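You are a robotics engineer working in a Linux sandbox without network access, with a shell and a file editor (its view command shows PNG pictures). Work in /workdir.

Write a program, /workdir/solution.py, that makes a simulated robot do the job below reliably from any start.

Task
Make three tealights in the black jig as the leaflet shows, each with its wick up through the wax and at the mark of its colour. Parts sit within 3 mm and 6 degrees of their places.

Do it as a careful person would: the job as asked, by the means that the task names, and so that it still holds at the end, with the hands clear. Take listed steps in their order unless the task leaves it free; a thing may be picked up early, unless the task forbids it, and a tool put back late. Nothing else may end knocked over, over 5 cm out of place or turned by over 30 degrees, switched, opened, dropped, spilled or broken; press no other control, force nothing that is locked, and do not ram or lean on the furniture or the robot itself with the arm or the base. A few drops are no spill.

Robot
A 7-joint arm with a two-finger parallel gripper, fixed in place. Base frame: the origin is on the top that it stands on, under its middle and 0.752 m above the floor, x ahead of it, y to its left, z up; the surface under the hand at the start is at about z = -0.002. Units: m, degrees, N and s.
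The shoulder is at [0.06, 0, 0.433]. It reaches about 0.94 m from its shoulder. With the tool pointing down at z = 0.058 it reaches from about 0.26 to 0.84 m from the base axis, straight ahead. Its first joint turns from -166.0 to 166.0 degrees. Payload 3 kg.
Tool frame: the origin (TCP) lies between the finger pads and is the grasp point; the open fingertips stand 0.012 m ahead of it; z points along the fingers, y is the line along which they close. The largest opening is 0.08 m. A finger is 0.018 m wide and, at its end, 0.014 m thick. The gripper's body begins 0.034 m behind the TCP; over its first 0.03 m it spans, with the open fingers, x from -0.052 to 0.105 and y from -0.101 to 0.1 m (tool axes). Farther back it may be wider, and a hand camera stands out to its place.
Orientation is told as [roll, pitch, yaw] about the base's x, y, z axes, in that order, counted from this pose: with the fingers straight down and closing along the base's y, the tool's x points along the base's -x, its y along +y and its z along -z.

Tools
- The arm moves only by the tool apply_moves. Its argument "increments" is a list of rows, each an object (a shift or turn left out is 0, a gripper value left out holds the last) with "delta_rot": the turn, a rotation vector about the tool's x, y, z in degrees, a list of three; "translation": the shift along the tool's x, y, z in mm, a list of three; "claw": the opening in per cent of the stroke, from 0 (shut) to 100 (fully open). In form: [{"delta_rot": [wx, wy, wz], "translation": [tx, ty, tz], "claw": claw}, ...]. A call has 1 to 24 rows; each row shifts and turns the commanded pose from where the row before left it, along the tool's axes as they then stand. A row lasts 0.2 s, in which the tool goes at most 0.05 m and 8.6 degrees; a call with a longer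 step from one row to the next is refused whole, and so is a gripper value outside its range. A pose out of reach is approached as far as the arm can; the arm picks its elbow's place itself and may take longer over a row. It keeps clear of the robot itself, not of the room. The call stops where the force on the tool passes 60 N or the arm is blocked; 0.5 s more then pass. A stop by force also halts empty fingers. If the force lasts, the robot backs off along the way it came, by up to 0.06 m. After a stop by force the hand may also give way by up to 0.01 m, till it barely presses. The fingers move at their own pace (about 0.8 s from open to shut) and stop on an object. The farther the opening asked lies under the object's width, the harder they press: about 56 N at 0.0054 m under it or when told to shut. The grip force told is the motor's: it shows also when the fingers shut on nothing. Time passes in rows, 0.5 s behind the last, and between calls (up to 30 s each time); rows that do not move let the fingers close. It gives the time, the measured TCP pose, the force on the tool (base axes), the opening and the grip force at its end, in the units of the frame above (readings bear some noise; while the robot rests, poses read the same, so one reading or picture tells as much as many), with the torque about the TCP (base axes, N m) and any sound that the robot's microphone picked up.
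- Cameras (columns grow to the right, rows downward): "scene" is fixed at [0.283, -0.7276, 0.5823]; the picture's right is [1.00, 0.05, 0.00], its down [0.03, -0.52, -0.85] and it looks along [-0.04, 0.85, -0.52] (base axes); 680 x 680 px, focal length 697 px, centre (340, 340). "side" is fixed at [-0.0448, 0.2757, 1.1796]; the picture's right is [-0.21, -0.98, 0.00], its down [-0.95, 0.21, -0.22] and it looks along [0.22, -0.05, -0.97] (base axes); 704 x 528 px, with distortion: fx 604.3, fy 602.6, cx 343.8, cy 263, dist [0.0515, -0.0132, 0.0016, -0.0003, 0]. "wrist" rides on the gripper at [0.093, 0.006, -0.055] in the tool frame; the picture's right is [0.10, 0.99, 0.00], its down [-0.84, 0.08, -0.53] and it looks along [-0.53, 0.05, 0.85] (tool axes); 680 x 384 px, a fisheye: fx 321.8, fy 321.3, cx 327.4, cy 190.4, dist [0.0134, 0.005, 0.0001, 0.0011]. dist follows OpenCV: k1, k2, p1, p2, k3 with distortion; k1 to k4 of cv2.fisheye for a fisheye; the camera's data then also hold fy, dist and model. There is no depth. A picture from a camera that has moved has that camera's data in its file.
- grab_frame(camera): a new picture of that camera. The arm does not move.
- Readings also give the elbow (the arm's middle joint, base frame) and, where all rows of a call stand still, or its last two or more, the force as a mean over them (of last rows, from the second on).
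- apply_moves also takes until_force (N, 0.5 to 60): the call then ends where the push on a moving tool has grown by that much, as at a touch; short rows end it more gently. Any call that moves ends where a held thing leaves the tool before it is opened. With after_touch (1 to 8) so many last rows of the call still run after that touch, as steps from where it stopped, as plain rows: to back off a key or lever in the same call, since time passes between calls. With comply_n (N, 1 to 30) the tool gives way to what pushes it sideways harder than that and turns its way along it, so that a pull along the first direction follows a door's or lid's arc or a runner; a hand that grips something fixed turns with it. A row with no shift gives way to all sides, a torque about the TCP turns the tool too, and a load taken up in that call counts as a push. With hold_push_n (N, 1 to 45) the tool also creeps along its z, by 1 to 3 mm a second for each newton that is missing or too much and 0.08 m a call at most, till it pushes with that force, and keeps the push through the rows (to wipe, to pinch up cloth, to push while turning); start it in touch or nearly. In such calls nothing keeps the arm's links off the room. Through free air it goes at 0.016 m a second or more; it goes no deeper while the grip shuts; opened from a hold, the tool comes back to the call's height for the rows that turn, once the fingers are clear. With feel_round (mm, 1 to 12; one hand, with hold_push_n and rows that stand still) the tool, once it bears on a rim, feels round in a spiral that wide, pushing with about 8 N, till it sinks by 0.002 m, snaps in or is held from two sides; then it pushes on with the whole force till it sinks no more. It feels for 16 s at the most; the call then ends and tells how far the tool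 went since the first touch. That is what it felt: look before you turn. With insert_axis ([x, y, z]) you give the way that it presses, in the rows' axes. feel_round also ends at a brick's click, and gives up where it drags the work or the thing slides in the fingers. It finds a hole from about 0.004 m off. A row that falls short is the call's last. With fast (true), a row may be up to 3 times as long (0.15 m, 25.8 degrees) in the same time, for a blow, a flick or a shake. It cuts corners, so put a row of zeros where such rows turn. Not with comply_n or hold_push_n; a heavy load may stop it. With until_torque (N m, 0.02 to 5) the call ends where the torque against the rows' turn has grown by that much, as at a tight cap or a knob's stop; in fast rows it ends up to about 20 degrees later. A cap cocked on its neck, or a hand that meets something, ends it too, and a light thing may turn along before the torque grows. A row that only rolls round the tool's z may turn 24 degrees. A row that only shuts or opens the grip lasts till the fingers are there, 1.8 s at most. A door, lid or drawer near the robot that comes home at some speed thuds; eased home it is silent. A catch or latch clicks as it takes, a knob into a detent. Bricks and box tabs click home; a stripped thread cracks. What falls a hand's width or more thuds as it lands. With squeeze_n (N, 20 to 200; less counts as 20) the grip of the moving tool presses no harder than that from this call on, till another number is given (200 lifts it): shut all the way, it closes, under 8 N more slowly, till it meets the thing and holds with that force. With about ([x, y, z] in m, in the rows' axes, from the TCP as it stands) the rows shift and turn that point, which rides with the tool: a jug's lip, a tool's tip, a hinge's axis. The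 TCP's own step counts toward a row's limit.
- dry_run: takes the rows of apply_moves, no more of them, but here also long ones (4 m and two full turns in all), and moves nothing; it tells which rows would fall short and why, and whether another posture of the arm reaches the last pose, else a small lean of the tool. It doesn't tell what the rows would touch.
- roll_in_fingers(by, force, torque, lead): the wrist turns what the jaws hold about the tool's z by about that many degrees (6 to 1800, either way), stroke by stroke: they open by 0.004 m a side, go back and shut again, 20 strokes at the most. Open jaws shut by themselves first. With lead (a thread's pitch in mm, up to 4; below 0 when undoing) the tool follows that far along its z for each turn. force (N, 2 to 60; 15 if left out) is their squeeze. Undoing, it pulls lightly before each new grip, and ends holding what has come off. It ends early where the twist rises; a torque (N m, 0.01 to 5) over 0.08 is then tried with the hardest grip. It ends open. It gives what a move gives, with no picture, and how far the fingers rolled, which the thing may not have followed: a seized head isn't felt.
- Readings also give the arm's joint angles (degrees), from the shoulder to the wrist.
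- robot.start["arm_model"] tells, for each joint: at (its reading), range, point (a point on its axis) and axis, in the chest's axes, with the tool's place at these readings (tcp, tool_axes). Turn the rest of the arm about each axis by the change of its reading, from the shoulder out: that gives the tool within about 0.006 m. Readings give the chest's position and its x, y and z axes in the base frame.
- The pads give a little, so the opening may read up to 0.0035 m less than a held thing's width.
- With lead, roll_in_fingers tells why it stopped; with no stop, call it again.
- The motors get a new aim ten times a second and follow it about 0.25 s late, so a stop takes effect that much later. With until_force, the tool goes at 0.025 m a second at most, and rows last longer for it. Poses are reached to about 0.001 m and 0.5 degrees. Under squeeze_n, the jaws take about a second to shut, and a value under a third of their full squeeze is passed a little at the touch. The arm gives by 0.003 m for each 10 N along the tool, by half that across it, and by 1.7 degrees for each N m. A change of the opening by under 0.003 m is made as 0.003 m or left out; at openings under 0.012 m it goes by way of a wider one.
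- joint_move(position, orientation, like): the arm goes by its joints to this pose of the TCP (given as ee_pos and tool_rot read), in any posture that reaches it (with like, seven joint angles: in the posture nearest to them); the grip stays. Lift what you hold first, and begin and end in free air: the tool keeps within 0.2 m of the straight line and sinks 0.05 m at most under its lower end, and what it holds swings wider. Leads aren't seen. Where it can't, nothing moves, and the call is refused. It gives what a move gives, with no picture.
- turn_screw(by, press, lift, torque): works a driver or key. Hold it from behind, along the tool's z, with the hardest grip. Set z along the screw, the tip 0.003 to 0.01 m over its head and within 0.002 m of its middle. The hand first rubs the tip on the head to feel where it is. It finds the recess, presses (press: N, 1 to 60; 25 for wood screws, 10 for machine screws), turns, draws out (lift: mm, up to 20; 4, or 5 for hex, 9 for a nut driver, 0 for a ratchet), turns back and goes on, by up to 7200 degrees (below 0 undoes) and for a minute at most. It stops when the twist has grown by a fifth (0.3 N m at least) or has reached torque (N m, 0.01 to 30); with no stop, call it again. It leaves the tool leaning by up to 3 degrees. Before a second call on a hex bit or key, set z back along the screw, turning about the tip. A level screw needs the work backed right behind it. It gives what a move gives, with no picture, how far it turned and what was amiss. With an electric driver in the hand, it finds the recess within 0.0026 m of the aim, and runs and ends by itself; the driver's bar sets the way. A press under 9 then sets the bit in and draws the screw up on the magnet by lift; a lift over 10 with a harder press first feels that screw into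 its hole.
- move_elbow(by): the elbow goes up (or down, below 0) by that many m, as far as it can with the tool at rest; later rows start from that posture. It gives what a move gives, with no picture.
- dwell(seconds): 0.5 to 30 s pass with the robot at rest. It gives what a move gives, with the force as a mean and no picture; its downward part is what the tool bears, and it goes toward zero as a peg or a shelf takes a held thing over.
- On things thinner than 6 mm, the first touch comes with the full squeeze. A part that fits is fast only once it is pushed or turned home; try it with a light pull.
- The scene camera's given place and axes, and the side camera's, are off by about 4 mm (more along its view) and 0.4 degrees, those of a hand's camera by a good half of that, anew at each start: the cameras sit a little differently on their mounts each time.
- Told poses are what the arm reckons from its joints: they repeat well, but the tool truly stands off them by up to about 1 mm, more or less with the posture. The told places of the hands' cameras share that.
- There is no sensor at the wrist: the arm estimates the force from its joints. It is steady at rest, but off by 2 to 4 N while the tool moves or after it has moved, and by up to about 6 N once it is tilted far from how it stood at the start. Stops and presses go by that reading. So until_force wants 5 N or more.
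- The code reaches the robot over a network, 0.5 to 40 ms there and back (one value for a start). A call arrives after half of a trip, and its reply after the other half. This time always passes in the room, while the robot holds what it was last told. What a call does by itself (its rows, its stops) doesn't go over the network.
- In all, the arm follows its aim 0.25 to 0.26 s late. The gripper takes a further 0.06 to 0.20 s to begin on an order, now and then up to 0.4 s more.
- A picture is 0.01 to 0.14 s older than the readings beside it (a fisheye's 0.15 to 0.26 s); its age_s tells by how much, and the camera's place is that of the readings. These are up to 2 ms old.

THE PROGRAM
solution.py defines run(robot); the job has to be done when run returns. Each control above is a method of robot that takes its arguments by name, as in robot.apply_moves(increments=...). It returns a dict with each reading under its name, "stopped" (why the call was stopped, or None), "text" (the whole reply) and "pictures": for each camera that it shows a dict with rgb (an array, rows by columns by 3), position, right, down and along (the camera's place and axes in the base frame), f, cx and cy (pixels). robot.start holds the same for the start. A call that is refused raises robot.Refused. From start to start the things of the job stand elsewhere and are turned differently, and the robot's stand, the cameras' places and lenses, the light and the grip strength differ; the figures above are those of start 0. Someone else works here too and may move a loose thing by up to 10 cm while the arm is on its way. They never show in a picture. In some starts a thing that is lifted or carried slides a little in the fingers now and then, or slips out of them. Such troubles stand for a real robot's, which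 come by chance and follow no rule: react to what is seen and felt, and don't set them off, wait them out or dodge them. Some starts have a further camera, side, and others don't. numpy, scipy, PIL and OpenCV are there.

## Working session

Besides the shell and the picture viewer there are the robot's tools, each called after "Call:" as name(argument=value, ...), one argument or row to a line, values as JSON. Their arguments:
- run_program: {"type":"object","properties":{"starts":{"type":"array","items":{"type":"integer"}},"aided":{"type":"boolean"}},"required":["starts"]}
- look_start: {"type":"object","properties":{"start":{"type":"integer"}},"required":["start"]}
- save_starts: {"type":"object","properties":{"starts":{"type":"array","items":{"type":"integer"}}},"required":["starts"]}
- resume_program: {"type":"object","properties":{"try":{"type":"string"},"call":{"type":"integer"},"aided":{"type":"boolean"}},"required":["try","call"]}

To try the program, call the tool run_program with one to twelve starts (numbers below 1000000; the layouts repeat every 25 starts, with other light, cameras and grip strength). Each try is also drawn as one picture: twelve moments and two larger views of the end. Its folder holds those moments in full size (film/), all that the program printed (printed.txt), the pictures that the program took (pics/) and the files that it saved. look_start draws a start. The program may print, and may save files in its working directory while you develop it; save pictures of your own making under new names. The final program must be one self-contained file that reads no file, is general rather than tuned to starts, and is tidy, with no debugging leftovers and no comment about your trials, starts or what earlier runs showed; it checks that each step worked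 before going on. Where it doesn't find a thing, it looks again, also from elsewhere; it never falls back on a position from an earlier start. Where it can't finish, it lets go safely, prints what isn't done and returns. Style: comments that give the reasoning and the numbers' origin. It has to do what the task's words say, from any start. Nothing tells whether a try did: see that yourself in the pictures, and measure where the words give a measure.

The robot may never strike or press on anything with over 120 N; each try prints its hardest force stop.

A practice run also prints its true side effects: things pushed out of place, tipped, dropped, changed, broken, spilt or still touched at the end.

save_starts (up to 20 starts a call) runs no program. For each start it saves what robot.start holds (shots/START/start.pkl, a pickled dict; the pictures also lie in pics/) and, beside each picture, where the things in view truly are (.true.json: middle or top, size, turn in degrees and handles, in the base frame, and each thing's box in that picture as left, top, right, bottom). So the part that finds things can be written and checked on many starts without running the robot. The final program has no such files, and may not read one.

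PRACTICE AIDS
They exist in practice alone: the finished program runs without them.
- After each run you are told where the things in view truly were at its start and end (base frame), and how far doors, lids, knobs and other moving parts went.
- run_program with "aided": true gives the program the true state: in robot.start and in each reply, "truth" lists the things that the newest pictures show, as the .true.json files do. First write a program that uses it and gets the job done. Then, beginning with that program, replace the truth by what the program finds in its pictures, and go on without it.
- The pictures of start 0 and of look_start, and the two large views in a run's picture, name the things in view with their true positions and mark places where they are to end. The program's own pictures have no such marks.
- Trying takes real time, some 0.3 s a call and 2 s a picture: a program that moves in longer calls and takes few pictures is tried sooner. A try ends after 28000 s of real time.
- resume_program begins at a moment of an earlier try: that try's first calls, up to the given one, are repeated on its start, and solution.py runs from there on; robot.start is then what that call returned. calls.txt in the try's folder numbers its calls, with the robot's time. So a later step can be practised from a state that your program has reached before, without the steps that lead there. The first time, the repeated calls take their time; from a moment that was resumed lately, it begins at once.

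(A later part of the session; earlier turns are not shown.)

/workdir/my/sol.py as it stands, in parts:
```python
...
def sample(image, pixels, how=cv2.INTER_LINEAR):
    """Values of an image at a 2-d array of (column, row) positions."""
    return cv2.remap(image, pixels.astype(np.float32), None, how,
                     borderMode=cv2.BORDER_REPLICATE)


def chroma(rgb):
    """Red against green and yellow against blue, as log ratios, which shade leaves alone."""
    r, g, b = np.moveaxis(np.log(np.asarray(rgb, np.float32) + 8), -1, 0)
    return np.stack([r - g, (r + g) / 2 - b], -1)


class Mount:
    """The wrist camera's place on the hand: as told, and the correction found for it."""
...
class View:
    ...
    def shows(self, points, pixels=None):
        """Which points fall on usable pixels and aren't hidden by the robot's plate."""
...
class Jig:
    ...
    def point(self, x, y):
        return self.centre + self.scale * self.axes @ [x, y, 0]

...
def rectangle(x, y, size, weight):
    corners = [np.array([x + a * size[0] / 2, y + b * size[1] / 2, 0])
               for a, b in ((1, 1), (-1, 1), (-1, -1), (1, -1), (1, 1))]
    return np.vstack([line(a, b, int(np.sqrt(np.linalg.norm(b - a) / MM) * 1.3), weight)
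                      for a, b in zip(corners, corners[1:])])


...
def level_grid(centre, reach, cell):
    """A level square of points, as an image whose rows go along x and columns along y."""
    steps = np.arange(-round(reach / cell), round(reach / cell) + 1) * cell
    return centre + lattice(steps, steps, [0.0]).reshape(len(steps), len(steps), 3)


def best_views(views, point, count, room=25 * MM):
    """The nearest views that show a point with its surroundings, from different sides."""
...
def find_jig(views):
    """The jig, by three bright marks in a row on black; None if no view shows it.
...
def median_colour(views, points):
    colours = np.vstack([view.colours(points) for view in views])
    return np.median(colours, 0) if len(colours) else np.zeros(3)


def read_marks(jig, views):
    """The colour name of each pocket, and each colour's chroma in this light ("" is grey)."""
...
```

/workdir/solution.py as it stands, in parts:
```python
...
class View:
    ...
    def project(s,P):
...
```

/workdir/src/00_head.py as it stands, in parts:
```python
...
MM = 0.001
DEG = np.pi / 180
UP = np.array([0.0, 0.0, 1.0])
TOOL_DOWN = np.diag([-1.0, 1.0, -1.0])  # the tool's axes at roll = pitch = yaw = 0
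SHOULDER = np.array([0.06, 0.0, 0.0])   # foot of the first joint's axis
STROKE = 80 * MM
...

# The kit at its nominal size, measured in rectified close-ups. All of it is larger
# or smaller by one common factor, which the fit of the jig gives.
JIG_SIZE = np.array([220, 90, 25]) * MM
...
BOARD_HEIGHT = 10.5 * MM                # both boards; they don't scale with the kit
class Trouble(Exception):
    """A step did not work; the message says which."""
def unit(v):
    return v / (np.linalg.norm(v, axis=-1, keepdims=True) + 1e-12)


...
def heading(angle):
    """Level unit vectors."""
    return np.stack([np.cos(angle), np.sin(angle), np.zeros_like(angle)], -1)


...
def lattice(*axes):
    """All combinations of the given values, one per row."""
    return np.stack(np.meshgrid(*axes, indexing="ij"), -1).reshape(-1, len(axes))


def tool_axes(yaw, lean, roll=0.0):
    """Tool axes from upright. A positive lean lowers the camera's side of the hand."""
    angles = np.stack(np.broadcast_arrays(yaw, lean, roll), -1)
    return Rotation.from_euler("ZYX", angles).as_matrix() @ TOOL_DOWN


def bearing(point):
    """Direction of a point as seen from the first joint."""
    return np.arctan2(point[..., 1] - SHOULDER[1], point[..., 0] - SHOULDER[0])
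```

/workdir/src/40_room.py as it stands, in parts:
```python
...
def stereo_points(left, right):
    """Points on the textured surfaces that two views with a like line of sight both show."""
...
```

View /workdir/my/a.png

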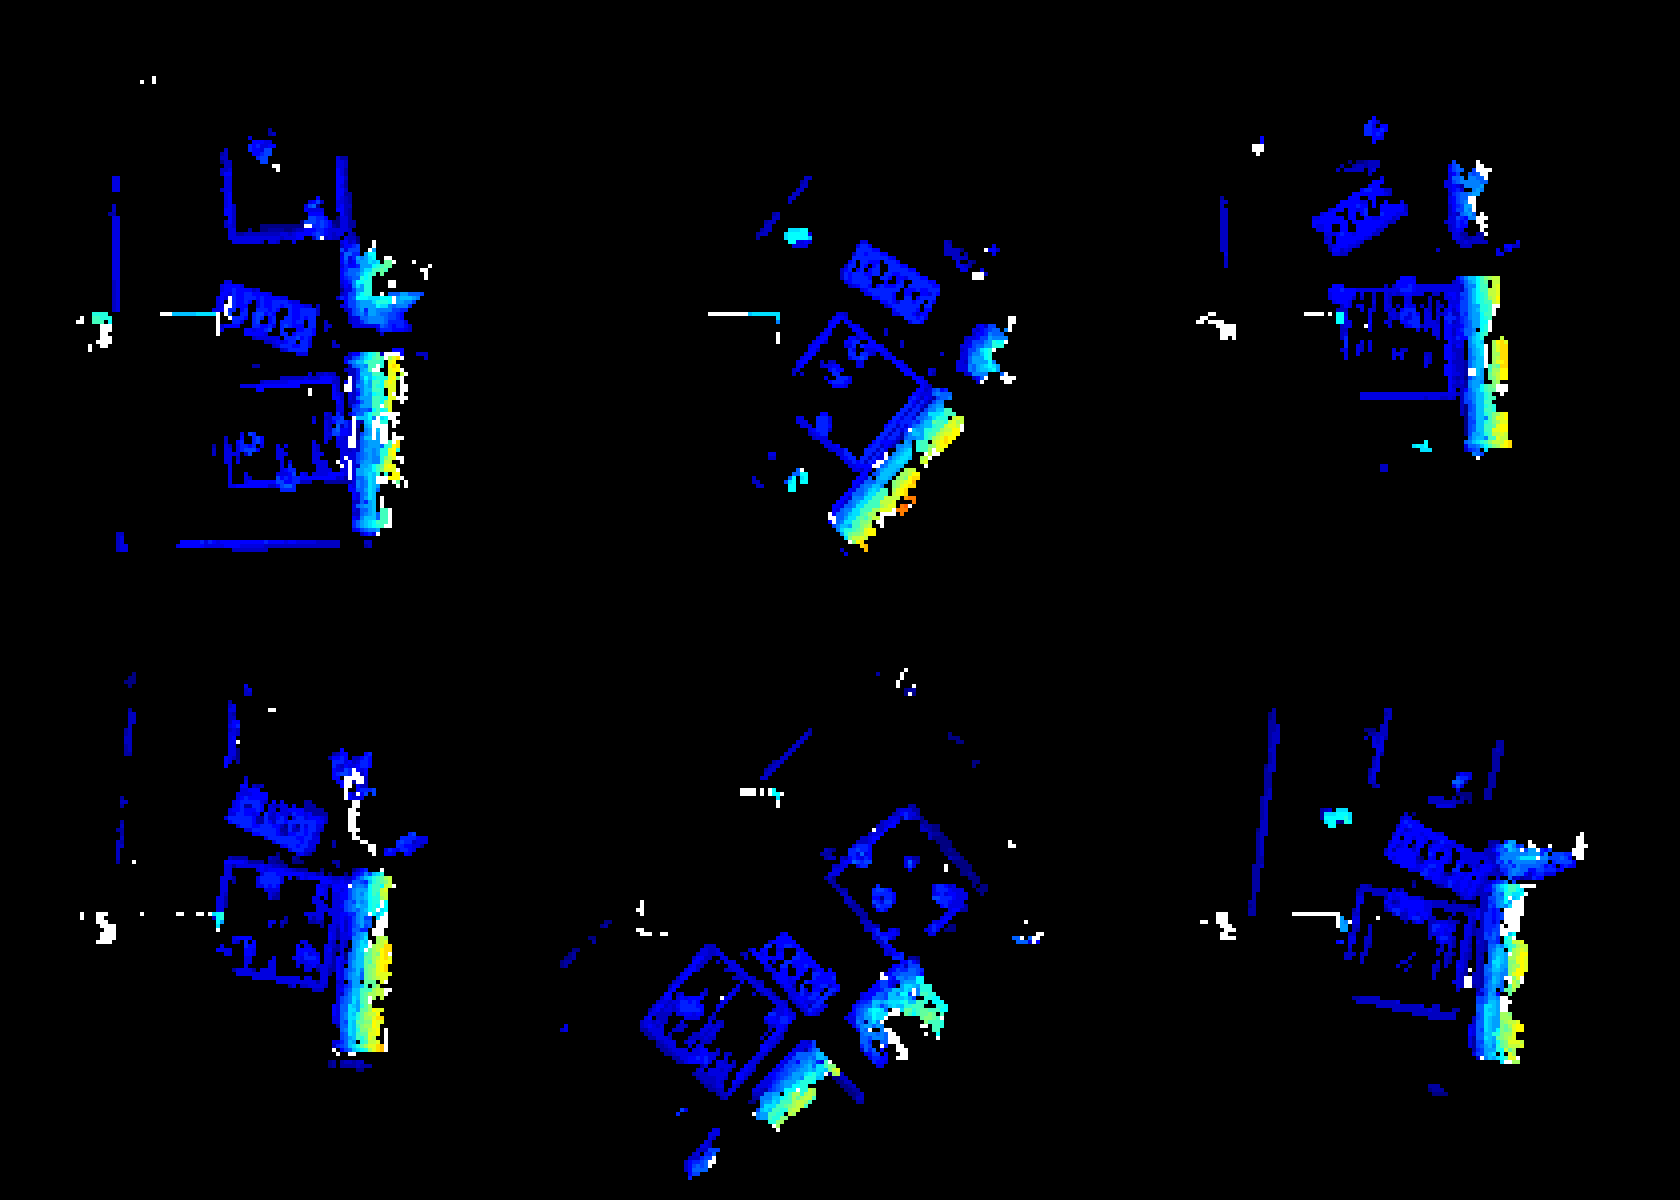

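```bash
cd /workdir; python3 - <<'E'
s=open('src/00_head.py').read()
s=s.replace('''# The kit at its nominal size''','''# The robot's own stand, measured in rectified pictures: a raised plate and a pole on it.
PLATE = np.array([[-0.2, -0.135, 0.068], [0.15, 0.217, 0.102]])
POLE, POLE_RADIUS, COLUMN_RADIUS = np.array([-0.165, 0.17]), 0.045, 0.07

# The kit at its nominal size''')
open('src/00_head.py','w').write(s)
E
cat >> src/40_room.py <<'E'
class Room:
    """The table with its boards, and the heights of what stands on it, as maps round the base."""

    REACH, CELL, FINE, LAYERS = 1.1, 10 * MM, 2.5 * MM, 60
    OWN_SPACE = 0.52  # the arm starts anywhere within this radius, so no wall is nearer

    def __init__(self):
        self.tops = np.full(level_grid(SHOULDER, self.REACH, self.CELL).shape[:2], -1.0)
        self.table = self.bare = self.on_table = self.field = None

    def index(self, points, cell):
        cells = (points[..., :2] - SHOULDER[:2] + self.REACH) / cell
        return tuple(np.moveaxis(np.round(np.clip(cells, 0, 2 * self.REACH / cell)), -1, 0).astype(int))

    def find_table(self, views, jig, grey):
        """The table lies a jig's height under the jig's top, and has the colour seen round it."""
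        self.table = jig.centre[2] - JIG_SIZE[2] * jig.scale
        around = np.array([jig.point(*p[:2]) for p in rectangle(0, 0, JIG_SIZE + 0.06, 1)])
        around[:, 2] = self.table
        green = chroma(median_colour(views, around)) - grey
        grid = level_grid(SHOULDER + (self.table + BOARD_HEIGHT) * UP, self.REACH, self.FINE)
        votes = np.zeros(grid.shape[:2])
        for view in views:
            window = tuple(slice(*ends) for ends in self.index(view.place + [[-0.8], [0.8]], self.FINE))
            pixels = view.project(grid[window])
            tint = sample(chroma(cv2.GaussianBlur(view.rgb, (0, 0), 1)), pixels) - grey
            tint = (tint @ [1, 1j]) / (green @ [1, 1j])  # 0 for grey, 1 for the table's green
            alike = (tint.real > 0.4) & (tint.real < 2.2) & (np.abs(tint.imag) < 0.6)
            votes[window] += ((alike - 0.5) * view.shows(grid[window], pixels)
                              / np.sum((grid[window] - view.place) ** 2, -1) ** 3)
        bare = cv2.morphologyEx(np.uint8(votes > 0), cv2.MORPH_OPEN, np.ones((5, 5)))
        _, labels, stats, _ = cv2.connectedComponentsWithStats(bare)
        wide = bare & (stats[:, cv2.CC_STAT_AREA] * self.FINE ** 2 > 0.02)[labels]
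        hull = cv2.convexHull(cv2.findNonZero(wide))
        self.on_table = cv2.fillConvexPoly(np.zeros_like(bare), hull, 1) > 0
        # What isn't bare table counts as board, unless it is as small as a part.
        boards = cv2.dilate(cv2.erode(1 - bare, np.ones((25, 25))), np.ones((51, 51)))
        self.bare = cv2.erode(bare | (1 - boards), np.ones((3, 3))) > 0

    def add_stereo(self, views):
        """Raise the height map by what neighbouring views of a series agree on."""
        for left, right in zip(views, views[1:]):
            if (0.04 < np.linalg.norm(left.place - right.place) < 0.2
                    and left.axes[:, 2] @ right.axes[:, 2] > np.cos(25 * DEG)):
                voxels, counts = np.unique(np.round(stereo_points(left, right) / self.CELL),
                                           axis=0, return_counts=True)
                points = voxels[counts >= 4] * self.CELL
                np.maximum.at(self.tops, self.index(points, self.CELL), points[:, 2])

    def rebuild(self, known):
        """Work out the distances to the clutter. Known shapes are left out: they are exact."""
        grid = level_grid(SHOULDER, self.REACH, self.CELL)
        for shape in known:
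            grid[..., 2] = shape.centre[2]
            self.tops[(shape.distance(grid) < 25 * MM) & (self.tops < self.table + 0.085)] = -1
        tops = np.where(self.tops > self.table + 25 * MM, self.tops, -1)
        tops[np.all((grid > PLATE[0] - 0.02)[..., :2] & (grid < PLATE[1] + 0.02)[..., :2], -1)] = -1
        tops = ndimage.grey_closing(tops, 7)  # blank paper between the leaflet's drawings
        # Beyond the table's edge there may be a wall or a rack.
        tops[~self.on_table[self.index(grid, self.FINE)]
             & (np.linalg.norm((grid - SHOULDER)[..., :2], axis=-1) > self.OWN_SPACE)] = np.inf
        free = np.arange(self.LAYERS) * self.CELL > tops[..., None] + MM
        self.field = (ndimage.distance_transform_edt(free) * self.CELL).astype(np.float32)

    def floor(self, points):
        return self.table + BOARD_HEIGHT * ~self.bare[self.index(points, self.FINE)]

    def distance(self, points):
        """From points to the clutter or the robot's stand, less what those are unsure by."""
        cells = (points - SHOULDER + [self.REACH, self.REACH, 0]) / self.CELL
        clutter = ndimage.map_coordinates(self.field, np.moveaxis(cells, -1, 0), order=1, mode="nearest")
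        plate = np.linalg.norm(points - np.clip(points, *PLATE), axis=-1)
        column = np.linalg.norm(points - np.clip(points, SHOULDER, SHOULDER + 0.45 * UP), axis=-1)
        pole = np.linalg.norm(points[..., :2] - POLE, axis=-1)
        return np.min([clutter - 10 * MM, plate - 5 * MM,
                       column - COLUMN_RADIUS - 10 * MM, pole - POLE_RADIUS - 10 * MM], 0)


E
cat > src/50_arm.py <<'E'
# ---------------------------------------------------------------------------------
# The arm
# ---------------------------------------------------------------------------------

class Kinematics:
    """Forward and inverse kinematics from the robot's own model, for many poses at once."""

    def __init__(self, start):
        model = start["arm_model"]
        chest, chest_axes = np.array(start["chest position"]), np.array(start["chest axes"])
        self.zero = np.radians(model["at"])
        self.low, self.high = np.radians(model["range"]).T
        self.pivots = chest + np.array(model["point"]) @ chest_axes
        self.spindles = unit(np.array(model["axis"]) @ chest_axes)
        self.tcp = chest + np.array(model["tcp"]) @ chest_axes
        self.tool = Rotation.from_matrix((np.array(model["tool_axes"]) @ chest_axes).T).as_matrix()

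    def forward(self, joints):
        """The TCP, the tool's axes, and a point on each joint's axis with its direction."""
        turned, shift = np.tile(np.eye(3), (len(joints), 1, 1)), np.zeros((len(joints), 3))
        pivots, spindles = [], []
        for pivot, spindle, angle in zip(self.pivots, self.spindles, (joints - self.zero).T):
            pivots.append(turned @ pivot + shift)
            spindles.append(turned @ spindle)
            cross, angle = np.cross(np.eye(3), spindle), angle[:, None, None]
            turned = turned @ (np.eye(3) + np.sin(angle) * cross + (1 - np.cos(angle)) * (cross @ cross))
            shift = pivots[-1] - turned @ pivot
        return turned @ self.tcp + shift, turned @ self.tool, np.stack(pivots, 1), np.stack(spindles, 1)

    def solve(self, tcp, axes, joints):
        """Damped least squares from the given joints; gives the joints and which got there."""
        low, high = self.low + 4 * DEG, self.high - 4 * DEG
        low[3] = 38 * DEG  # the arm is straight at 27 degrees, and then can't go in lines
        for _ in range(40):
            at, at_axes, pivots, spindles = self.forward(joints)
            askew = Rotation.from_matrix(axes @ at_axes.transpose(0, 2, 1)).as_rotvec()
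            error = np.hstack([tcp - at, 0.3 * askew])[..., None]
            slopes = np.concatenate([np.cross(spindles, at[:, None] - pivots), 0.3 * spindles], 2)
            pull = (slopes @ error)[..., 0]
            slopes[((joints <= low) & (pull < 0)) | ((joints >= high) & (pull > 0))] = 0
            square = slopes.transpose(0, 2, 1) @ slopes + 2e-4 * np.eye(6)
            step = (slopes @ np.linalg.solve(square, error))[..., 0]
            step *= 0.3 / np.maximum(np.abs(step).max(1, keepdims=True), 0.3)
            joints = np.clip(joints + step, low, high)
        return joints, np.linalg.norm(error[..., 0], axis=1) < 0.5 * MM

    def first_guess(self, tcp, axes, twist=0):
        """Elbow up, facing the pose; twist (-1, 0, 1) turns the forearm aside, for close work."""
        yaw = np.arctan2(-axes[:, 0, 1], axes[:, 1, 1])
        joints = np.tile(np.radians([40 * twist, 25, -25 * twist, 135, 70 * twist, 30, 0]), (len(tcp), 1))
        joints[:, 0] += bearing(tcp)
        middle = (self.low[6] + self.high[6]) / 2
        joints[:, 6] = middle + np.angle(np.exp(1j * (bearing(tcp) - yaw - 50 * DEG * twist - middle)))
        return joints

    def strain(self, joints):
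        """A cost for postures that are twisted, nearly stretched, or close to a joint's end."""
        spare = np.minimum(joints - self.low, self.high - joints)
        spare[:, 3] = np.minimum(1.5 * spare[:, 3], (joints[:, 3] - 30 * DEG) / 1.5)
        return (0.4 * np.abs(joints[:, [2, 4]]).sum(1)
                + 2 * np.sum(np.maximum(1 - spare / (15 * DEG), 0) ** 2, 1))


class Arm:
    """The robot's controls, with its last readings and the pose that it was last told."""

    SQUEEZE = 20  # N, the least there is: the cups are thin and the wax is soft
    TOUCH = 7     # N; the force reading wanders by up to 4 N on the move

    def __init__(self, robot):
        self.robot = robot
        self.note(robot.start)
        self.aim, self.aim_axes = self.tcp, self.axes
        self.mount = Mount(robot.start["pictures"]["wrist"], self.tcp, self.axes)

    def note(self, reply):
        self.tcp = np.array(reply["ee_pos"])
        self.axes = Rotation.from_euler("xyz", reply["tool_rot"], degrees=True).as_matrix() @ TOOL_DOWN
        self.joints = np.radians(reply["joint angles"])
        self.gap = reply["finger_gap"]
        return reply["stopped"]

    def look(self):
        return View(self.robot.grab_frame(camera="wrist")["pictures"]["wrist"], self.mount, self.gap)

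    def swing(self, tcp, axes, joints):
        """Go by the joints to a pose, in the given posture."""
        angles = Rotation.from_matrix(axes @ TOOL_DOWN).as_euler("xyz", degrees=True)
        try:
            stopped = self.note(self.robot.joint_move(
                position=tcp.tolist(), orientation=angles.tolist(), like=np.degrees(joints).tolist()))
        except self.robot.Refused as refusal:
            raise Trouble(f"a move was refused: {refusal}") from refusal
        self.aim, self.aim_axes = (self.tcp, self.axes) if stopped else (tcp, axes)
        if stopped:
            raise Trouble(f"a move was stopped: {stopped}")

    def slide(self, tcp, guarded=True):
        """Go in a straight line, if guarded only as far as a touch. Tells whether it got there."""
        way = tcp - self.aim
        count = int(np.clip(np.ceil(np.linalg.norm(way) / (4 * MM if guarded else 12 * MM)), 1, 24))
        rows = [{"translation": (self.aim_axes.T @ way / count / MM).tolist()}] * count
        stopped = self.note(self.robot.apply_moves(
            increments=rows, **({"until_force": self.TOUCH} if guarded else {})))
        # Rows count from the commanded pose, which a stop leaves about where the tool is.
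        arrived = not stopped and np.linalg.norm(self.tcp - tcp) < 4 * MM
        self.aim = tcp if arrived else self.tcp
        return arrived

    def open(self, gap):
        """Set the opening, and make sure that the fingers aren't caught on anything."""
        self.note(self.robot.apply_moves(increments=[{"claw": 100 * gap / STROKE}],
                                         squeeze_n=self.SQUEEZE))
        return abs(self.gap - gap) < 3.5 * MM

    def shut(self):
        self.open(0.0)


E
cat > src/60_plan.py <<'E'
# ---------------------------------------------------------------------------------
# Planning: postures, viewpoints, grips and paths that keep clear of everything
# ---------------------------------------------------------------------------------

def balls(xs, ys, zs, radius):
    return lattice(xs, ys, zs, [radius]) * MM


# The hand as balls (x, y, z, radius in the tool's axes), from its data and side views of it.
FINGER = np.vstack([balls([-9, -4.5, 0, 4.5, 9], [0, 7, 14], [12], 0),
                    balls([-5, 5], [4, 10], [6, -2], 5),
                    balls([-5, 5], [12], [-12], 7), balls([-4, 4], [18], [-25], 9)])
HAND = np.vstack([balls([0], np.linspace(-86, 86, 13), [-52], 20),     # palm
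                  balls([0], np.linspace(-75, 75, 7), [-85], 32),
                  balls([-42], [-12, 12], [-68, -88], 14),              # box on its back
                  balls([0], [-75, -45, 45, 75], [-125], 35),           # handle and cable
                  balls([0], [0], [-135, -175, -215, -250], 50)])       # last two joints


@dataclass
class Pose:
    tcp: np.ndarray
    axes: np.ndarray
    joints: np.ndarray


class Planner:
    """Knows the room and the shapes in it, and moves the arm among them."""

    def __init__(self, arm, room):
        self.arm, self.room = arm, room
        self.kinematics = Kinematics(arm.robot.start)
        body = arm.mount.offset - 13 * MM * arm.mount.axes[:, 2]
        self.hand = np.vstack([HAND, [*body, 22 * MM], balls([45, 65], [0], [-82], 15)])

    def clearance(self, centres, radii, shapes):
        """The least room round each set of balls."""
        gaps = [self.room.distance(centres) - radii]
        gaps += [shape.distance(centres) - radii - 1.5 * MM for shape in shapes]
        # The floor's height is known best, so a millimetre over it is worth several elsewhere.
        gaps.append(4 * (centres[..., 2] - radii - self.room.floor(centres) - 0.5 * MM))
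        return np.min(gaps, (0, 2))

    def hand_clearance(self, tcp, axes, gap, shapes, load=()):
        finger = FINGER + [0, gap / 2, 0, 0]
        hand = np.vstack([self.hand, finger, finger * [1, -1, 1, 1], *load])
        centres = tcp[:, None] + hand[:, :3] @ axes.transpose(0, 2, 1)
        return self.clearance(centres, hand[:, 3], shapes)

    def forearm_clearance(self, joints):
        _, _, pivots, spindles = self.kinematics.forward(joints)
        wrist, back, side = pivots[:, 5], -spindles[:, 4], spindles[:, 5]
        centres = [wrist + along * back + across * side for along, across in
                   ((0, 0), (0, 0.06), (0, -0.06), (0.08, 0.05), (0.08, -0.05), (0.16, 0), (0.24, 0))]
        return self.clearance(np.stack(centres, 1), 0.05, [])

    def postures(self, tcp, axes):
        """For each pose the best joints and their cost, which is infinite where there are none."""
        best, cost = np.zeros((len(tcp), 7)), np.full(len(tcp), np.inf)
        for twist in (0, -1, 1):
            todo = np.flatnonzero(cost > 0.8)
            if len(todo):
                guess = self.kinematics.first_guess(tcp[todo], axes[todo], twist)
                joints, reached = self.kinematics.solve(tcp[todo], axes[todo], guess)
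                strain = self.kinematics.strain(joints) + tightness(self.forearm_clearance(joints))
                better = reached & (strain < cost[todo])
                best[todo[better]], cost[todo[better]] = joints[better], strain[better]
        return best, cost

    def pose(self, tcp, axes, like=None):
        """The pose with joints near the given ones; None if it is out of reach."""
        guess = self.kinematics.first_guess(tcp[None], axes[None]) if like is None else like[None]
        joints, reached = self.kinematics.solve(tcp[None], axes[None], guess)
        return Pose(tcp, axes, joints[0]) if reached[0] else None

    def lookout(self, direction, radius, outward):
        """A pose high up near the base, its camera looking that far outward from straight down."""
        mount = self.arm.mount
        axes = tool_axes(direction, np.arctan2(-mount.axes[0, 2], mount.axes[2, 2]) - outward)
        return self.pose(SHOULDER + radius * heading(direction) + 0.43 * UP - axes @ mount.offset, axes)

    def viewpoints(self, target, distance, count, varied=False):
        """Poses that look at a point from different sides, or (varied) with the hand turned anew."""
        mount = self.arm.mount
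        yaw, lean, roll, right, down = DEG * lattice(
            np.arange(-90, 181, 30), [-20, 0, 15, 30, 45], [-20, 0, 20] if varied else [0],
            [0] if varied else [-26, 0, 26], [-5] if varied else [-15, 3]).T
        axes = tool_axes(bearing(target) + yaw, lean, roll)
        rays = unit(np.column_stack([np.tan(right), np.tan(down), np.ones(len(yaw))])) @ mount.axes.T
        sights = np.einsum("nij,nj->ni", axes, rays)
        tcp = target - distance * sights - axes @ mount.offset
        on_sight = target - np.linspace(0.25, 1, 10)[:, None, None] * distance * sights
        cost = (4 * (1 + sights[:, 2]) + 0.2 * np.abs(yaw) + tightness(self.room.distance(on_sight).min(0))
                + tightness(self.hand_clearance(tcp, axes, self.arm.gap, self.shapes()) - 15 * MM))
        keep = np.flatnonzero(np.isfinite(cost) & (sights[:, 2] < -np.cos(56 * DEG)))
        tcp, axes, sights = tcp[keep], axes[keep], sights[keep]
        joints, strain = self.postures(tcp, axes)
        cost, chosen, last = cost[keep] + strain, [], self.arm.joints
        while len(chosen) < count and np.isfinite(cost).any():
            i = np.argmin(cost + 0.4 * np.abs(joints - last).max(1))
            chosen.append(Pose(tcp[i], axes[i], joints[i]))
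            last = joints[i]
            if varied:
                cost[np.sum(axes * axes[i], (1, 2)) > 1 + 2 * np.cos(45 * DEG)] = np.inf
            else:
                cost[sights @ sights[i] > np.cos(22 * DEG)] = np.inf
        return chosen

    def travel(self, goal, load=()):
        """Swing to a pose: directly if that is clear, else rising higher on the way."""
        arm = self.arm
        start = Pose(arm.tcp, arm.axes, arm.joints)

        def raised(pose, height):
            inward = unit((SHOULDER - pose.tcp) * [1, 1, 0])
            spare = np.linalg.norm((pose.tcp - SHOULDER)[:2]) - 0.4  # 0.4 m is mid reach
            return self.pose(pose.tcp + height * (UP + 2 * spare * inward), pose.axes, pose.joints)

        def routes():
            yield []
            for height in (0.04, 0.1, 0.2):
                first, second = raised(start, height), raised(goal, height)
                yield from ([first], [second], [first, second])
            hubs = [self.lookout(bearing(pose.tcp), 0.25, 40 * DEG) for pose in (start, goal)]
            yield [pose for pose in (first, *hubs, second) if pose]

        def room_at(joints):
            tcp, axes = self.kinematics.forward(joints)[:2]
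            return min(self.hand_clearance(tcp, axes, arm.gap, self.shapes(), load).min(),
                       self.forearm_clearance(joints).min())

        def between(a, b, step):
            return np.linspace(a.joints, b.joints, 2 + int(np.abs((b.joints - a.joints) / step).max()))

        wanted = min(20 * MM, room_at(np.array([start.joints, goal.joints])) - 2 * MM)
        for route in routes():
            legs = list(zip([start, *route], [*route, goal]))
            if all(route) and room_at(np.vstack([between(*leg, 2 * DEG) for leg in legs])) >= wanted:
                break
        else:
            raise Trouble("no clear path")
        for a, b in legs:
            # Short swings keep the arm on the line through joint space that was checked.
            for joints in between(a, b, np.radians([50, 40, 40, 50, 60, 60, 110]))[1:-1]:
                tcp, axes = self.kinematics.forward(joints[None])[:2]
                arm.swing(tcp[0], axes[0], joints)
            arm.swing(b.tcp, b.axes, b.joints)


def tightness(clearance):
    """A cost that starts at 15 mm of room, and is infinite with none."""
    return np.where(clearance < 0, np.inf, 2 * np.maximum(1 - clearance / (15 * MM), 0) ** 2)


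E
sed -i 's/    def __init__(self, arm, room):/    def __init__(self, arm, room, shapes):/; s/        self.arm, self.room = arm, room/        self.arm, self.room, self.shapes = arm, room, shapes/' src/60_plan.py
cat > src/70_job.py <<'E'
class Job:
    def __init__(self, robot):
        self.arm, self.room = Arm(robot), Room()
        self.planner = Planner(self.arm, self.room, self.shapes)
        self.jig = None
        self.parts = []

    def shapes(self):
        return [self.jig, *self.parts]

    def look_from(self, poses):
        views = []
        for pose in poses:
            self.planner.travel(pose)
            views.append(self.arm.look())
        return views

    def sweep(self):
        """Look outward and downward all round, high over the clutter and close to the base."""
        step, first, last = 22 * DEG, -6, 5  # the pole stands beyond the last step
        here = int(np.clip(round(bearing(self.arm.tcp) / step), first, last))
        stops = ([(k, 0.25, 42 * DEG) for k in range(here, last + 1)]
                 + [(k, 0.22, 4 * DEG) for k in range(last, first - 1, -1)]
                 + [(k, 0.25, 42 * DEG) for k in range(first, here + 1)])
        views = []
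        for k, radius, outward in stops:
            pose = self.planner.lookout(k * step, radius, outward)
            self.arm.swing(pose.tcp, pose.axes, pose.joints)
            views.append(self.arm.look())
        return views

    def survey(self):
        self.arm.shut()
        views = self.sweep()
        self.jig = find_jig(views)
        self.colours, self.tints = read_marks(self.jig, best_views(views, self.jig.centre, 4))
        self.room.find_table(views, self.jig, self.tints[""])
        self.room.add_stereo(views)
        self.room.rebuild(self.shapes())
        close = self.look_from(self.planner.viewpoints(self.jig.centre, 0.19, 9, varied=True))
        far = []
        for direction in np.arange(-8, 8) * 16 * DEG:
            target = SHOULDER + 0.66 * heading(direction) + 0.02 * UP
            if self.room.distance(target[None])[0] > 0.03:
                far += self.look_from(self.planner.viewpoints(target, 0.34, 1))
        log(len(views), len(close), len(far))
        r = self.arm.robot
        log(r.dry_run(increments=[{"translation": [0, 0, 10]}]))
        log(r.dry_run(increments=[{"translation": [0, 0, 10]}, {"translation": [-600, 0, 10]}]))


def run(robot):
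    Job(robot).survey()
E
cat > my/devtail.py <<'E'

import time as _time, traceback as _tb, pickle as _pk
_f=open('log.txt','w')
np.set_printoptions(linewidth=200,suppress=True,precision=1)
def log(*a): print(*a,file=_f,flush=True)
_gaps=[]
_look=Arm.look
def _l(self):
    v=_look(self); v.number=len(_gaps); _gaps.append(self.gap); return v
Arm.look=_l
_run=run
def run(robot):
    t=_time.process_time()
    try: _run(robot)
    except Exception: log(_tb.format_exc()); print('CRASH',_tb.format_exc()[-600:])
    log('cpu',_time.process_time()-t)
    d=dict(robot.start); d['pictures']={'wrist':{k:v for k,v in d['pictures']['wrist'].items() if k!='rgb'}}
    _pk.dump(dict(gaps=_gaps,start=d),open('info.pkl','wb'))
E
cat > build.sh <<'E'
cd /workdir; cat src/*.py > solution.py; [ "$1" = final ] || cat my/devtail.py >> solution.py; python3 -m py_compile solution.py
E
sh build.sh
```

```text
(no output)
```

Call:
run_program(
  starts=[27,41,46,38],
)

```text
start 27: the program ran to its end; ended at 8 s after 6 calls; force stops 0; side effects: none; picture: runs/006_start27/film.png
truly, at the start (base frame, m): wicking jig middle [0.199, 0.465, 0.009], turned 34.0 degrees; steel candle cup middle [0.324, 0.21, 0.018], turned 26.0 degrees; waxed wick middle [0.109, 0.65, 0.026], turned -88.0 degrees; red wax blank middle [0.241, 0.683, 0.017], turned -45.0 degrees; steel candle cup middle [0.13, 0.817, 0.018], turned -86.0 degrees; waxed wick middle [0.243, 0.807, 0.026], turned -69.0 degrees; yellow wax blank middle [0.317, 0.288, 0.014], turned -8.0 degrees; steel candle cup middle [0.319, 0.581, 0.008], turned 96.0 degrees; waxed wick middle [0.304, 0.698, 0.026], turned 73.0 degrees; green wax blank middle [0.148, 0.269, 0.012], turned 94.0 degrees; wax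 blank board middle [0.298, 0.147, 0.002], turned -88.0 degrees; yellow t-shirt middle [0.536, 0.499, 0.042], its own corners (two of the hem, then the upper outer ends) [[0.437, 0.537, -0.002], [0.469, 0.52, -0.002], [0.441, 0.455, 0.027], [0.442, 0.469, 0.001]], the middle of its top edge [0.595, 0.48, 0.075], 12% lying open
truly, at the end (base frame, m): wicking jig middle [0.199, 0.465, 0.009], turned 34.0 degrees; steel candle cup middle [0.324, 0.21, 0.018], turned 26.0 degrees; waxed wick middle [0.109, 0.65, 0.026], turned -88.0 degrees; red wax blank middle [0.241, 0.683, 0.017], turned -45.0 degrees; steel candle cup middle [0.13, 0.817, 0.018], turned -86.0 degrees; waxed wick middle [0.243, 0.807, 0.026], turned -69.0 degrees; yellow wax blank middle [0.317, 0.288, 0.014], turned -8.0 degrees; steel candle cup middle [0.319, 0.581, 0.008], turned 96.0 degrees; waxed wick middle [0.304, 0.698, 0.026], turned 73.0 degrees; green wax blank middle [0.148, 0.269, 0.012], turned 94.0 degrees
CRASH eback (most recent call last):
  File "solution.py", line 1066, in run
    try: _run(robot)
         ~~~~^^^^^^^
  File "solution.py", line 1052, in run
    Job(robot).survey()
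    ~~~~~~~~~~~~~~~~~^^
  File "solution.py", line 1033, in survey
    views = self.sweep()
  File "solution.py", line 1027, in sweep
    self.arm.swing(pose.tcp, pose.axes, pose.joints)
    ~~~~~~~~~~~~~~^^^^^^^^^^^^^^^^^^^^^^^^^^^^^^^^^^
  File "solution.py", line 819, in swing
    raise Trouble(f"a move was refused: {refusal}") from refusal
<run_path>.Trouble: a move was refused: it found no way there; nothing moved

start 41: the program ran to its end; ended at 16 s after 16 calls; force stops 0; side effects: none; picture: runs/006_start41/film.png
truly, at the start (base frame, m): wicking jig middle [0.183, -0.221, 0.008], turned 133.0 degrees; steel candle cup middle [0.352, 0.06, 0.019], turned -81.0 degrees; waxed wick middle [0.27, 0.064, 0.016], turned 82.0 degrees; red wax blank middle [-0.082, -0.312, 0.017], turned -169.0 degrees; steel candle cup middle [0.146, -0.337, 0.019], turned 102.0 degrees; waxed wick middle [0.477, 0.039, 0.026], turned -158.0 degrees; yellow wax blank middle [0.562, -0.042, 0.017], turned -77.0 degrees; steel candle cup middle [0.404, -0.049, 0.019], turned -87.0 degrees; waxed wick middle [0.428, -0.132, 0.026], turned -87.0 degrees; green wax blank middle [-0.059, -0.445, 0.017], turned -112.0 degrees; yellow t-shirt middle [0.461, -0.347, 0.042], its own corners (two of the hem, then the upper outer ends) [[0.425, -0.247, -0.002], [0.433, -0.282, -0.002], [0.366, -0.303, 0.027], [0.377, -0.295, 0.0]], the middle of its top edge [0.485, -0.404, 0.075], 12% lying open; tealight leaflet middle [0.136, -0.623, 0.129], turned -135.0 degrees
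truly, at the end (base frame, m): wicking jig middle [0.183, -0.221, 0.008], turned 133.0 degrees; steel candle cup middle [0.352, 0.06, 0.019], turned -81.0 degrees; waxed wick middle [0.27, 0.064, 0.016], turned 82.0 degrees; red wax blank middle [-0.082, -0.312, 0.017], turned -169.0 degrees; steel candle cup middle [0.146, -0.337, 0.019], turned 102.0 degrees; waxed wick middle [0.477, 0.039, 0.026], turned -158.0 degrees; yellow wax blank middle [0.562, -0.042, 0.017], turned -77.0 degrees; steel candle cup middle [0.404, -0.049, 0.019], turned -87.0 degrees; waxed wick middle [0.428, -0.132, 0.026], turned -87.0 degrees; green wax blank middle [-0.059, -0.445, 0.017], turned -112.0 degrees
CRASH eback (most recent call last):
  File "solution.py", line 1066, in run
    try: _run(robot)
         ~~~~^^^^^^^
  File "solution.py", line 1052, in run
    Job(robot).survey()
    ~~~~~~~~~~~~~~~~~^^
  File "solution.py", line 1033, in survey
    views = self.sweep()
  File "solution.py", line 1027, in sweep
    self.arm.swing(pose.tcp, pose.axes, pose.joints)
    ~~~~~~~~~~~~~~^^^^^^^^^^^^^^^^^^^^^^^^^^^^^^^^^^
  File "solution.py", line 819, in swing
    raise Trouble(f"a move was refused: {refusal}") from refusal
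<run_path>.Trouble: a move was refused: it found no way there; nothing moved

start 46: the program ran to its end; ended at 9 s after 10 calls; force stops 0; side effects: none; picture: runs/006_start46/film.png
truly, at the start (base frame, m): wicking jig middle [0.395, 0.358, 0.008], turned -28.0 degrees; steel candle cup middle [0.287, 0.549, 0.017], turned 92.0 degrees; waxed wick middle [0.221, 0.67, -0.001], turned 85.0 degrees; red wax blank middle [0.337, 0.227, 0.016], turned 56.0 degrees; steel candle cup middle [0.288, 0.246, 0.017], turned 20.0 degrees; waxed wick middle [0.365, 0.633, 0.026], turned 56.0 degrees; yellow wax blank middle [0.407, 0.727, 0.016], turned 32.0 degrees; steel candle cup middle [0.46, 0.719, 0.017], turned 155.0 degrees; waxed wick middle [0.447, 0.548, 0.026], turned 161.0 degrees; green wax blank middle [0.403, 0.174, 0.016], turned -141.0 degrees; tealight leaflet middle [0.594, 0.071, 0.127], turned -95.0 degrees; wax blank board middle [0.317, 0.122, 0.0], turned -101.0 degrees; yellow t-shirt middle [0.637, 0.411, 0.04], its own corners (two of the hem, then the upper outer ends) [[0.545, 0.464, -0.004], [0.574, 0.443, -0.004], [0.536, 0.383, 0.025], [0.539, 0.396, -0.002]], the middle of its top edge [0.693, 0.383, 0.073], 12% lying open
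truly, at the end (base frame, m): wicking jig middle [0.395, 0.358, 0.008], turned -28.0 degrees; steel candle cup middle [0.287, 0.549, 0.017], turned 92.0 degrees; waxed wick middle [0.221, 0.67, -0.001], turned 85.0 degrees; red wax blank middle [0.337, 0.227, 0.016], turned 56.0 degrees; steel candle cup middle [0.288, 0.246, 0.017], turned 20.0 degrees; waxed wick middle [0.365, 0.633, 0.026], turned 56.0 degrees; yellow wax blank middle [0.407, 0.727, 0.016], turned 32.0 degrees; steel candle cup middle [0.46, 0.719, 0.017], turned 155.0 degrees; waxed wick middle [0.447, 0.548, 0.026], turned 161.0 degrees; green wax blank middle [0.403, 0.174, 0.016], turned -141.0 degrees; mould half middle [0.143, 0.46, 0.048], turned 99.0 degrees
CRASH eback (most recent call last):
  File "solution.py", line 1066, in run
    try: _run(robot)
         ~~~~^^^^^^^
  File "solution.py", line 1052, in run
    Job(robot).survey()
    ~~~~~~~~~~~~~~~~~^^
  File "solution.py", line 1033, in survey
    views = self.sweep()
  File "solution.py", line 1027, in sweep
    self.arm.swing(pose.tcp, pose.axes, pose.joints)
    ~~~~~~~~~~~~~~^^^^^^^^^^^^^^^^^^^^^^^^^^^^^^^^^^
  File "solution.py", line 819, in swing
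    raise Trouble(f"a move was refused: {refusal}") from refusal
<run_path>.Trouble: a move was refused: it found no way there; nothing moved

start 38: the program ran to its end; ended at 12 s after 14 calls; force stops 0; side effects: none; picture: runs/006_start38/film.png
truly, at the start (base frame, m): wicking jig middle [0.467, 0.112, 0.005], turned 90.0 degrees; steel candle cup middle [0.632, 0.384, 0.004], turned -64.0 degrees; waxed wick middle [0.565, 0.303, 0.012], turned 178.0 degrees; red wax blank middle [0.764, 0.121, 0.013], turned -8.0 degrees; steel candle cup middle [0.257, -0.056, 0.015], turned 19.0 degrees; waxed wick middle [0.769, 0.251, 0.023], turned -59.0 degrees; yellow wax blank middle [0.353, -0.22, 0.013], turned 176.0 degrees; steel candle cup middle [0.787, 0.351, 0.015], turned 21.0 degrees; waxed wick middle [0.697, 0.174, 0.023], turned 55.0 degrees; green wax blank middle [0.352, -0.064, 0.013], turned -107.0 degrees; tealight leaflet middle [0.445, -0.344, 0.124], turned -139.0 degrees; wax blank board middle [0.307, -0.102, -0.003], turned -133.0 degrees; mould half middle [0.65, 0.05, 0.044], turned -18.0 degrees
truly, at the end (base frame, m): wicking jig middle [0.467, 0.112, 0.005], turned 90.0 degrees; steel candle cup middle [0.632, 0.384, 0.004], turned -64.0 degrees; waxed wick middle [0.565, 0.303, 0.012], turned 178.0 degrees; red wax blank middle [0.764, 0.121, 0.013], turned -8.0 degrees; steel candle cup middle [0.257, -0.056, 0.015], turned 19.0 degrees; waxed wick middle [0.769, 0.251, 0.023], turned -59.0 degrees; yellow wax blank middle [0.353, -0.22, 0.013], turned 176.0 degrees; steel candle cup middle [0.787, 0.351, 0.015], turned 21.0 degrees; waxed wick middle [0.697, 0.174, 0.023], turned 55.0 degrees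; green wax blank middle [0.352, -0.064, 0.013], turned -107.0 degrees
CRASH eback (most recent call last):
  File "solution.py", line 1066, in run
    try: _run(robot)
         ~~~~^^^^^^^
  File "solution.py", line 1052, in run
    Job(robot).survey()
    ~~~~~~~~~~~~~~~~~^^
  File "solution.py", line 1033, in survey
    views = self.sweep()
  File "solution.py", line 1027, in sweep
    self.arm.swing(pose.tcp, pose.axes, pose.joints)
    ~~~~~~~~~~~~~~^^^^^^^^^^^^^^^^^^^^^^^^^^^^^^^^^^
  File "solution.py", line 819, in swing
    raise Trouble(f"a move was refused: {refusal}") from refusal
<run_path>.Trouble: a move was refused: it found no way there; nothing moved
```

```bash
cd /workdir; cut -c1-700 runs/006_start27/log.txt; grep -h "^25\|cpu" runs/006*/log.txt; ls runs/006_start27/pics | head -12 | xargs
```

```text
Traceback (most recent call last):
  File "solution.py", line 816, in swing
    stopped = self.note(self.robot.joint_move(
                        ~~~~~~~~~~~~~~~~~~~~~^
Refused: it found no way there; nothing moved

The above exception was the direct cause of the following exception:

Traceback (most recent call last):
  File "solution.py", line 1066, in run
    try: _run(robot)
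         ~~~~^^^^^^^
  File "solution.py", line 1052, in run
    Job(robot).survey()
    ~~~~~~~~~~~~~~~~~^^
  File "solution.py", line 1033, in survey
    views = self.sweep()
  File "solution.py", line 1027, in sweep
    self.arm.swing(pose.tcp, pose.axes, pose.joints)
    ~~~~~~~~~~~~~~^^^^^^^^^^^^^^^^^^^^^^^^^^^^^^^^^^
  File "solution.py", line 819, in swing
    raise Trouble(f"a move was refused: {refusal}") from refusal
<run_path>.Trouble: a move was refused: it found no way there; nothing moved

cpu 0.09265423899999997
cpu 0.09265423899999997
cpu 0.23165460799999998
cpu 0.252853322
cpu 0.157657598
000_scene.json 000_scene.png 000_side.json 000_side.png 000_wrist.json 000_wrist.png 004_wrist.json 004_wrist.png 006_wrist.json 006_wrist.png
```

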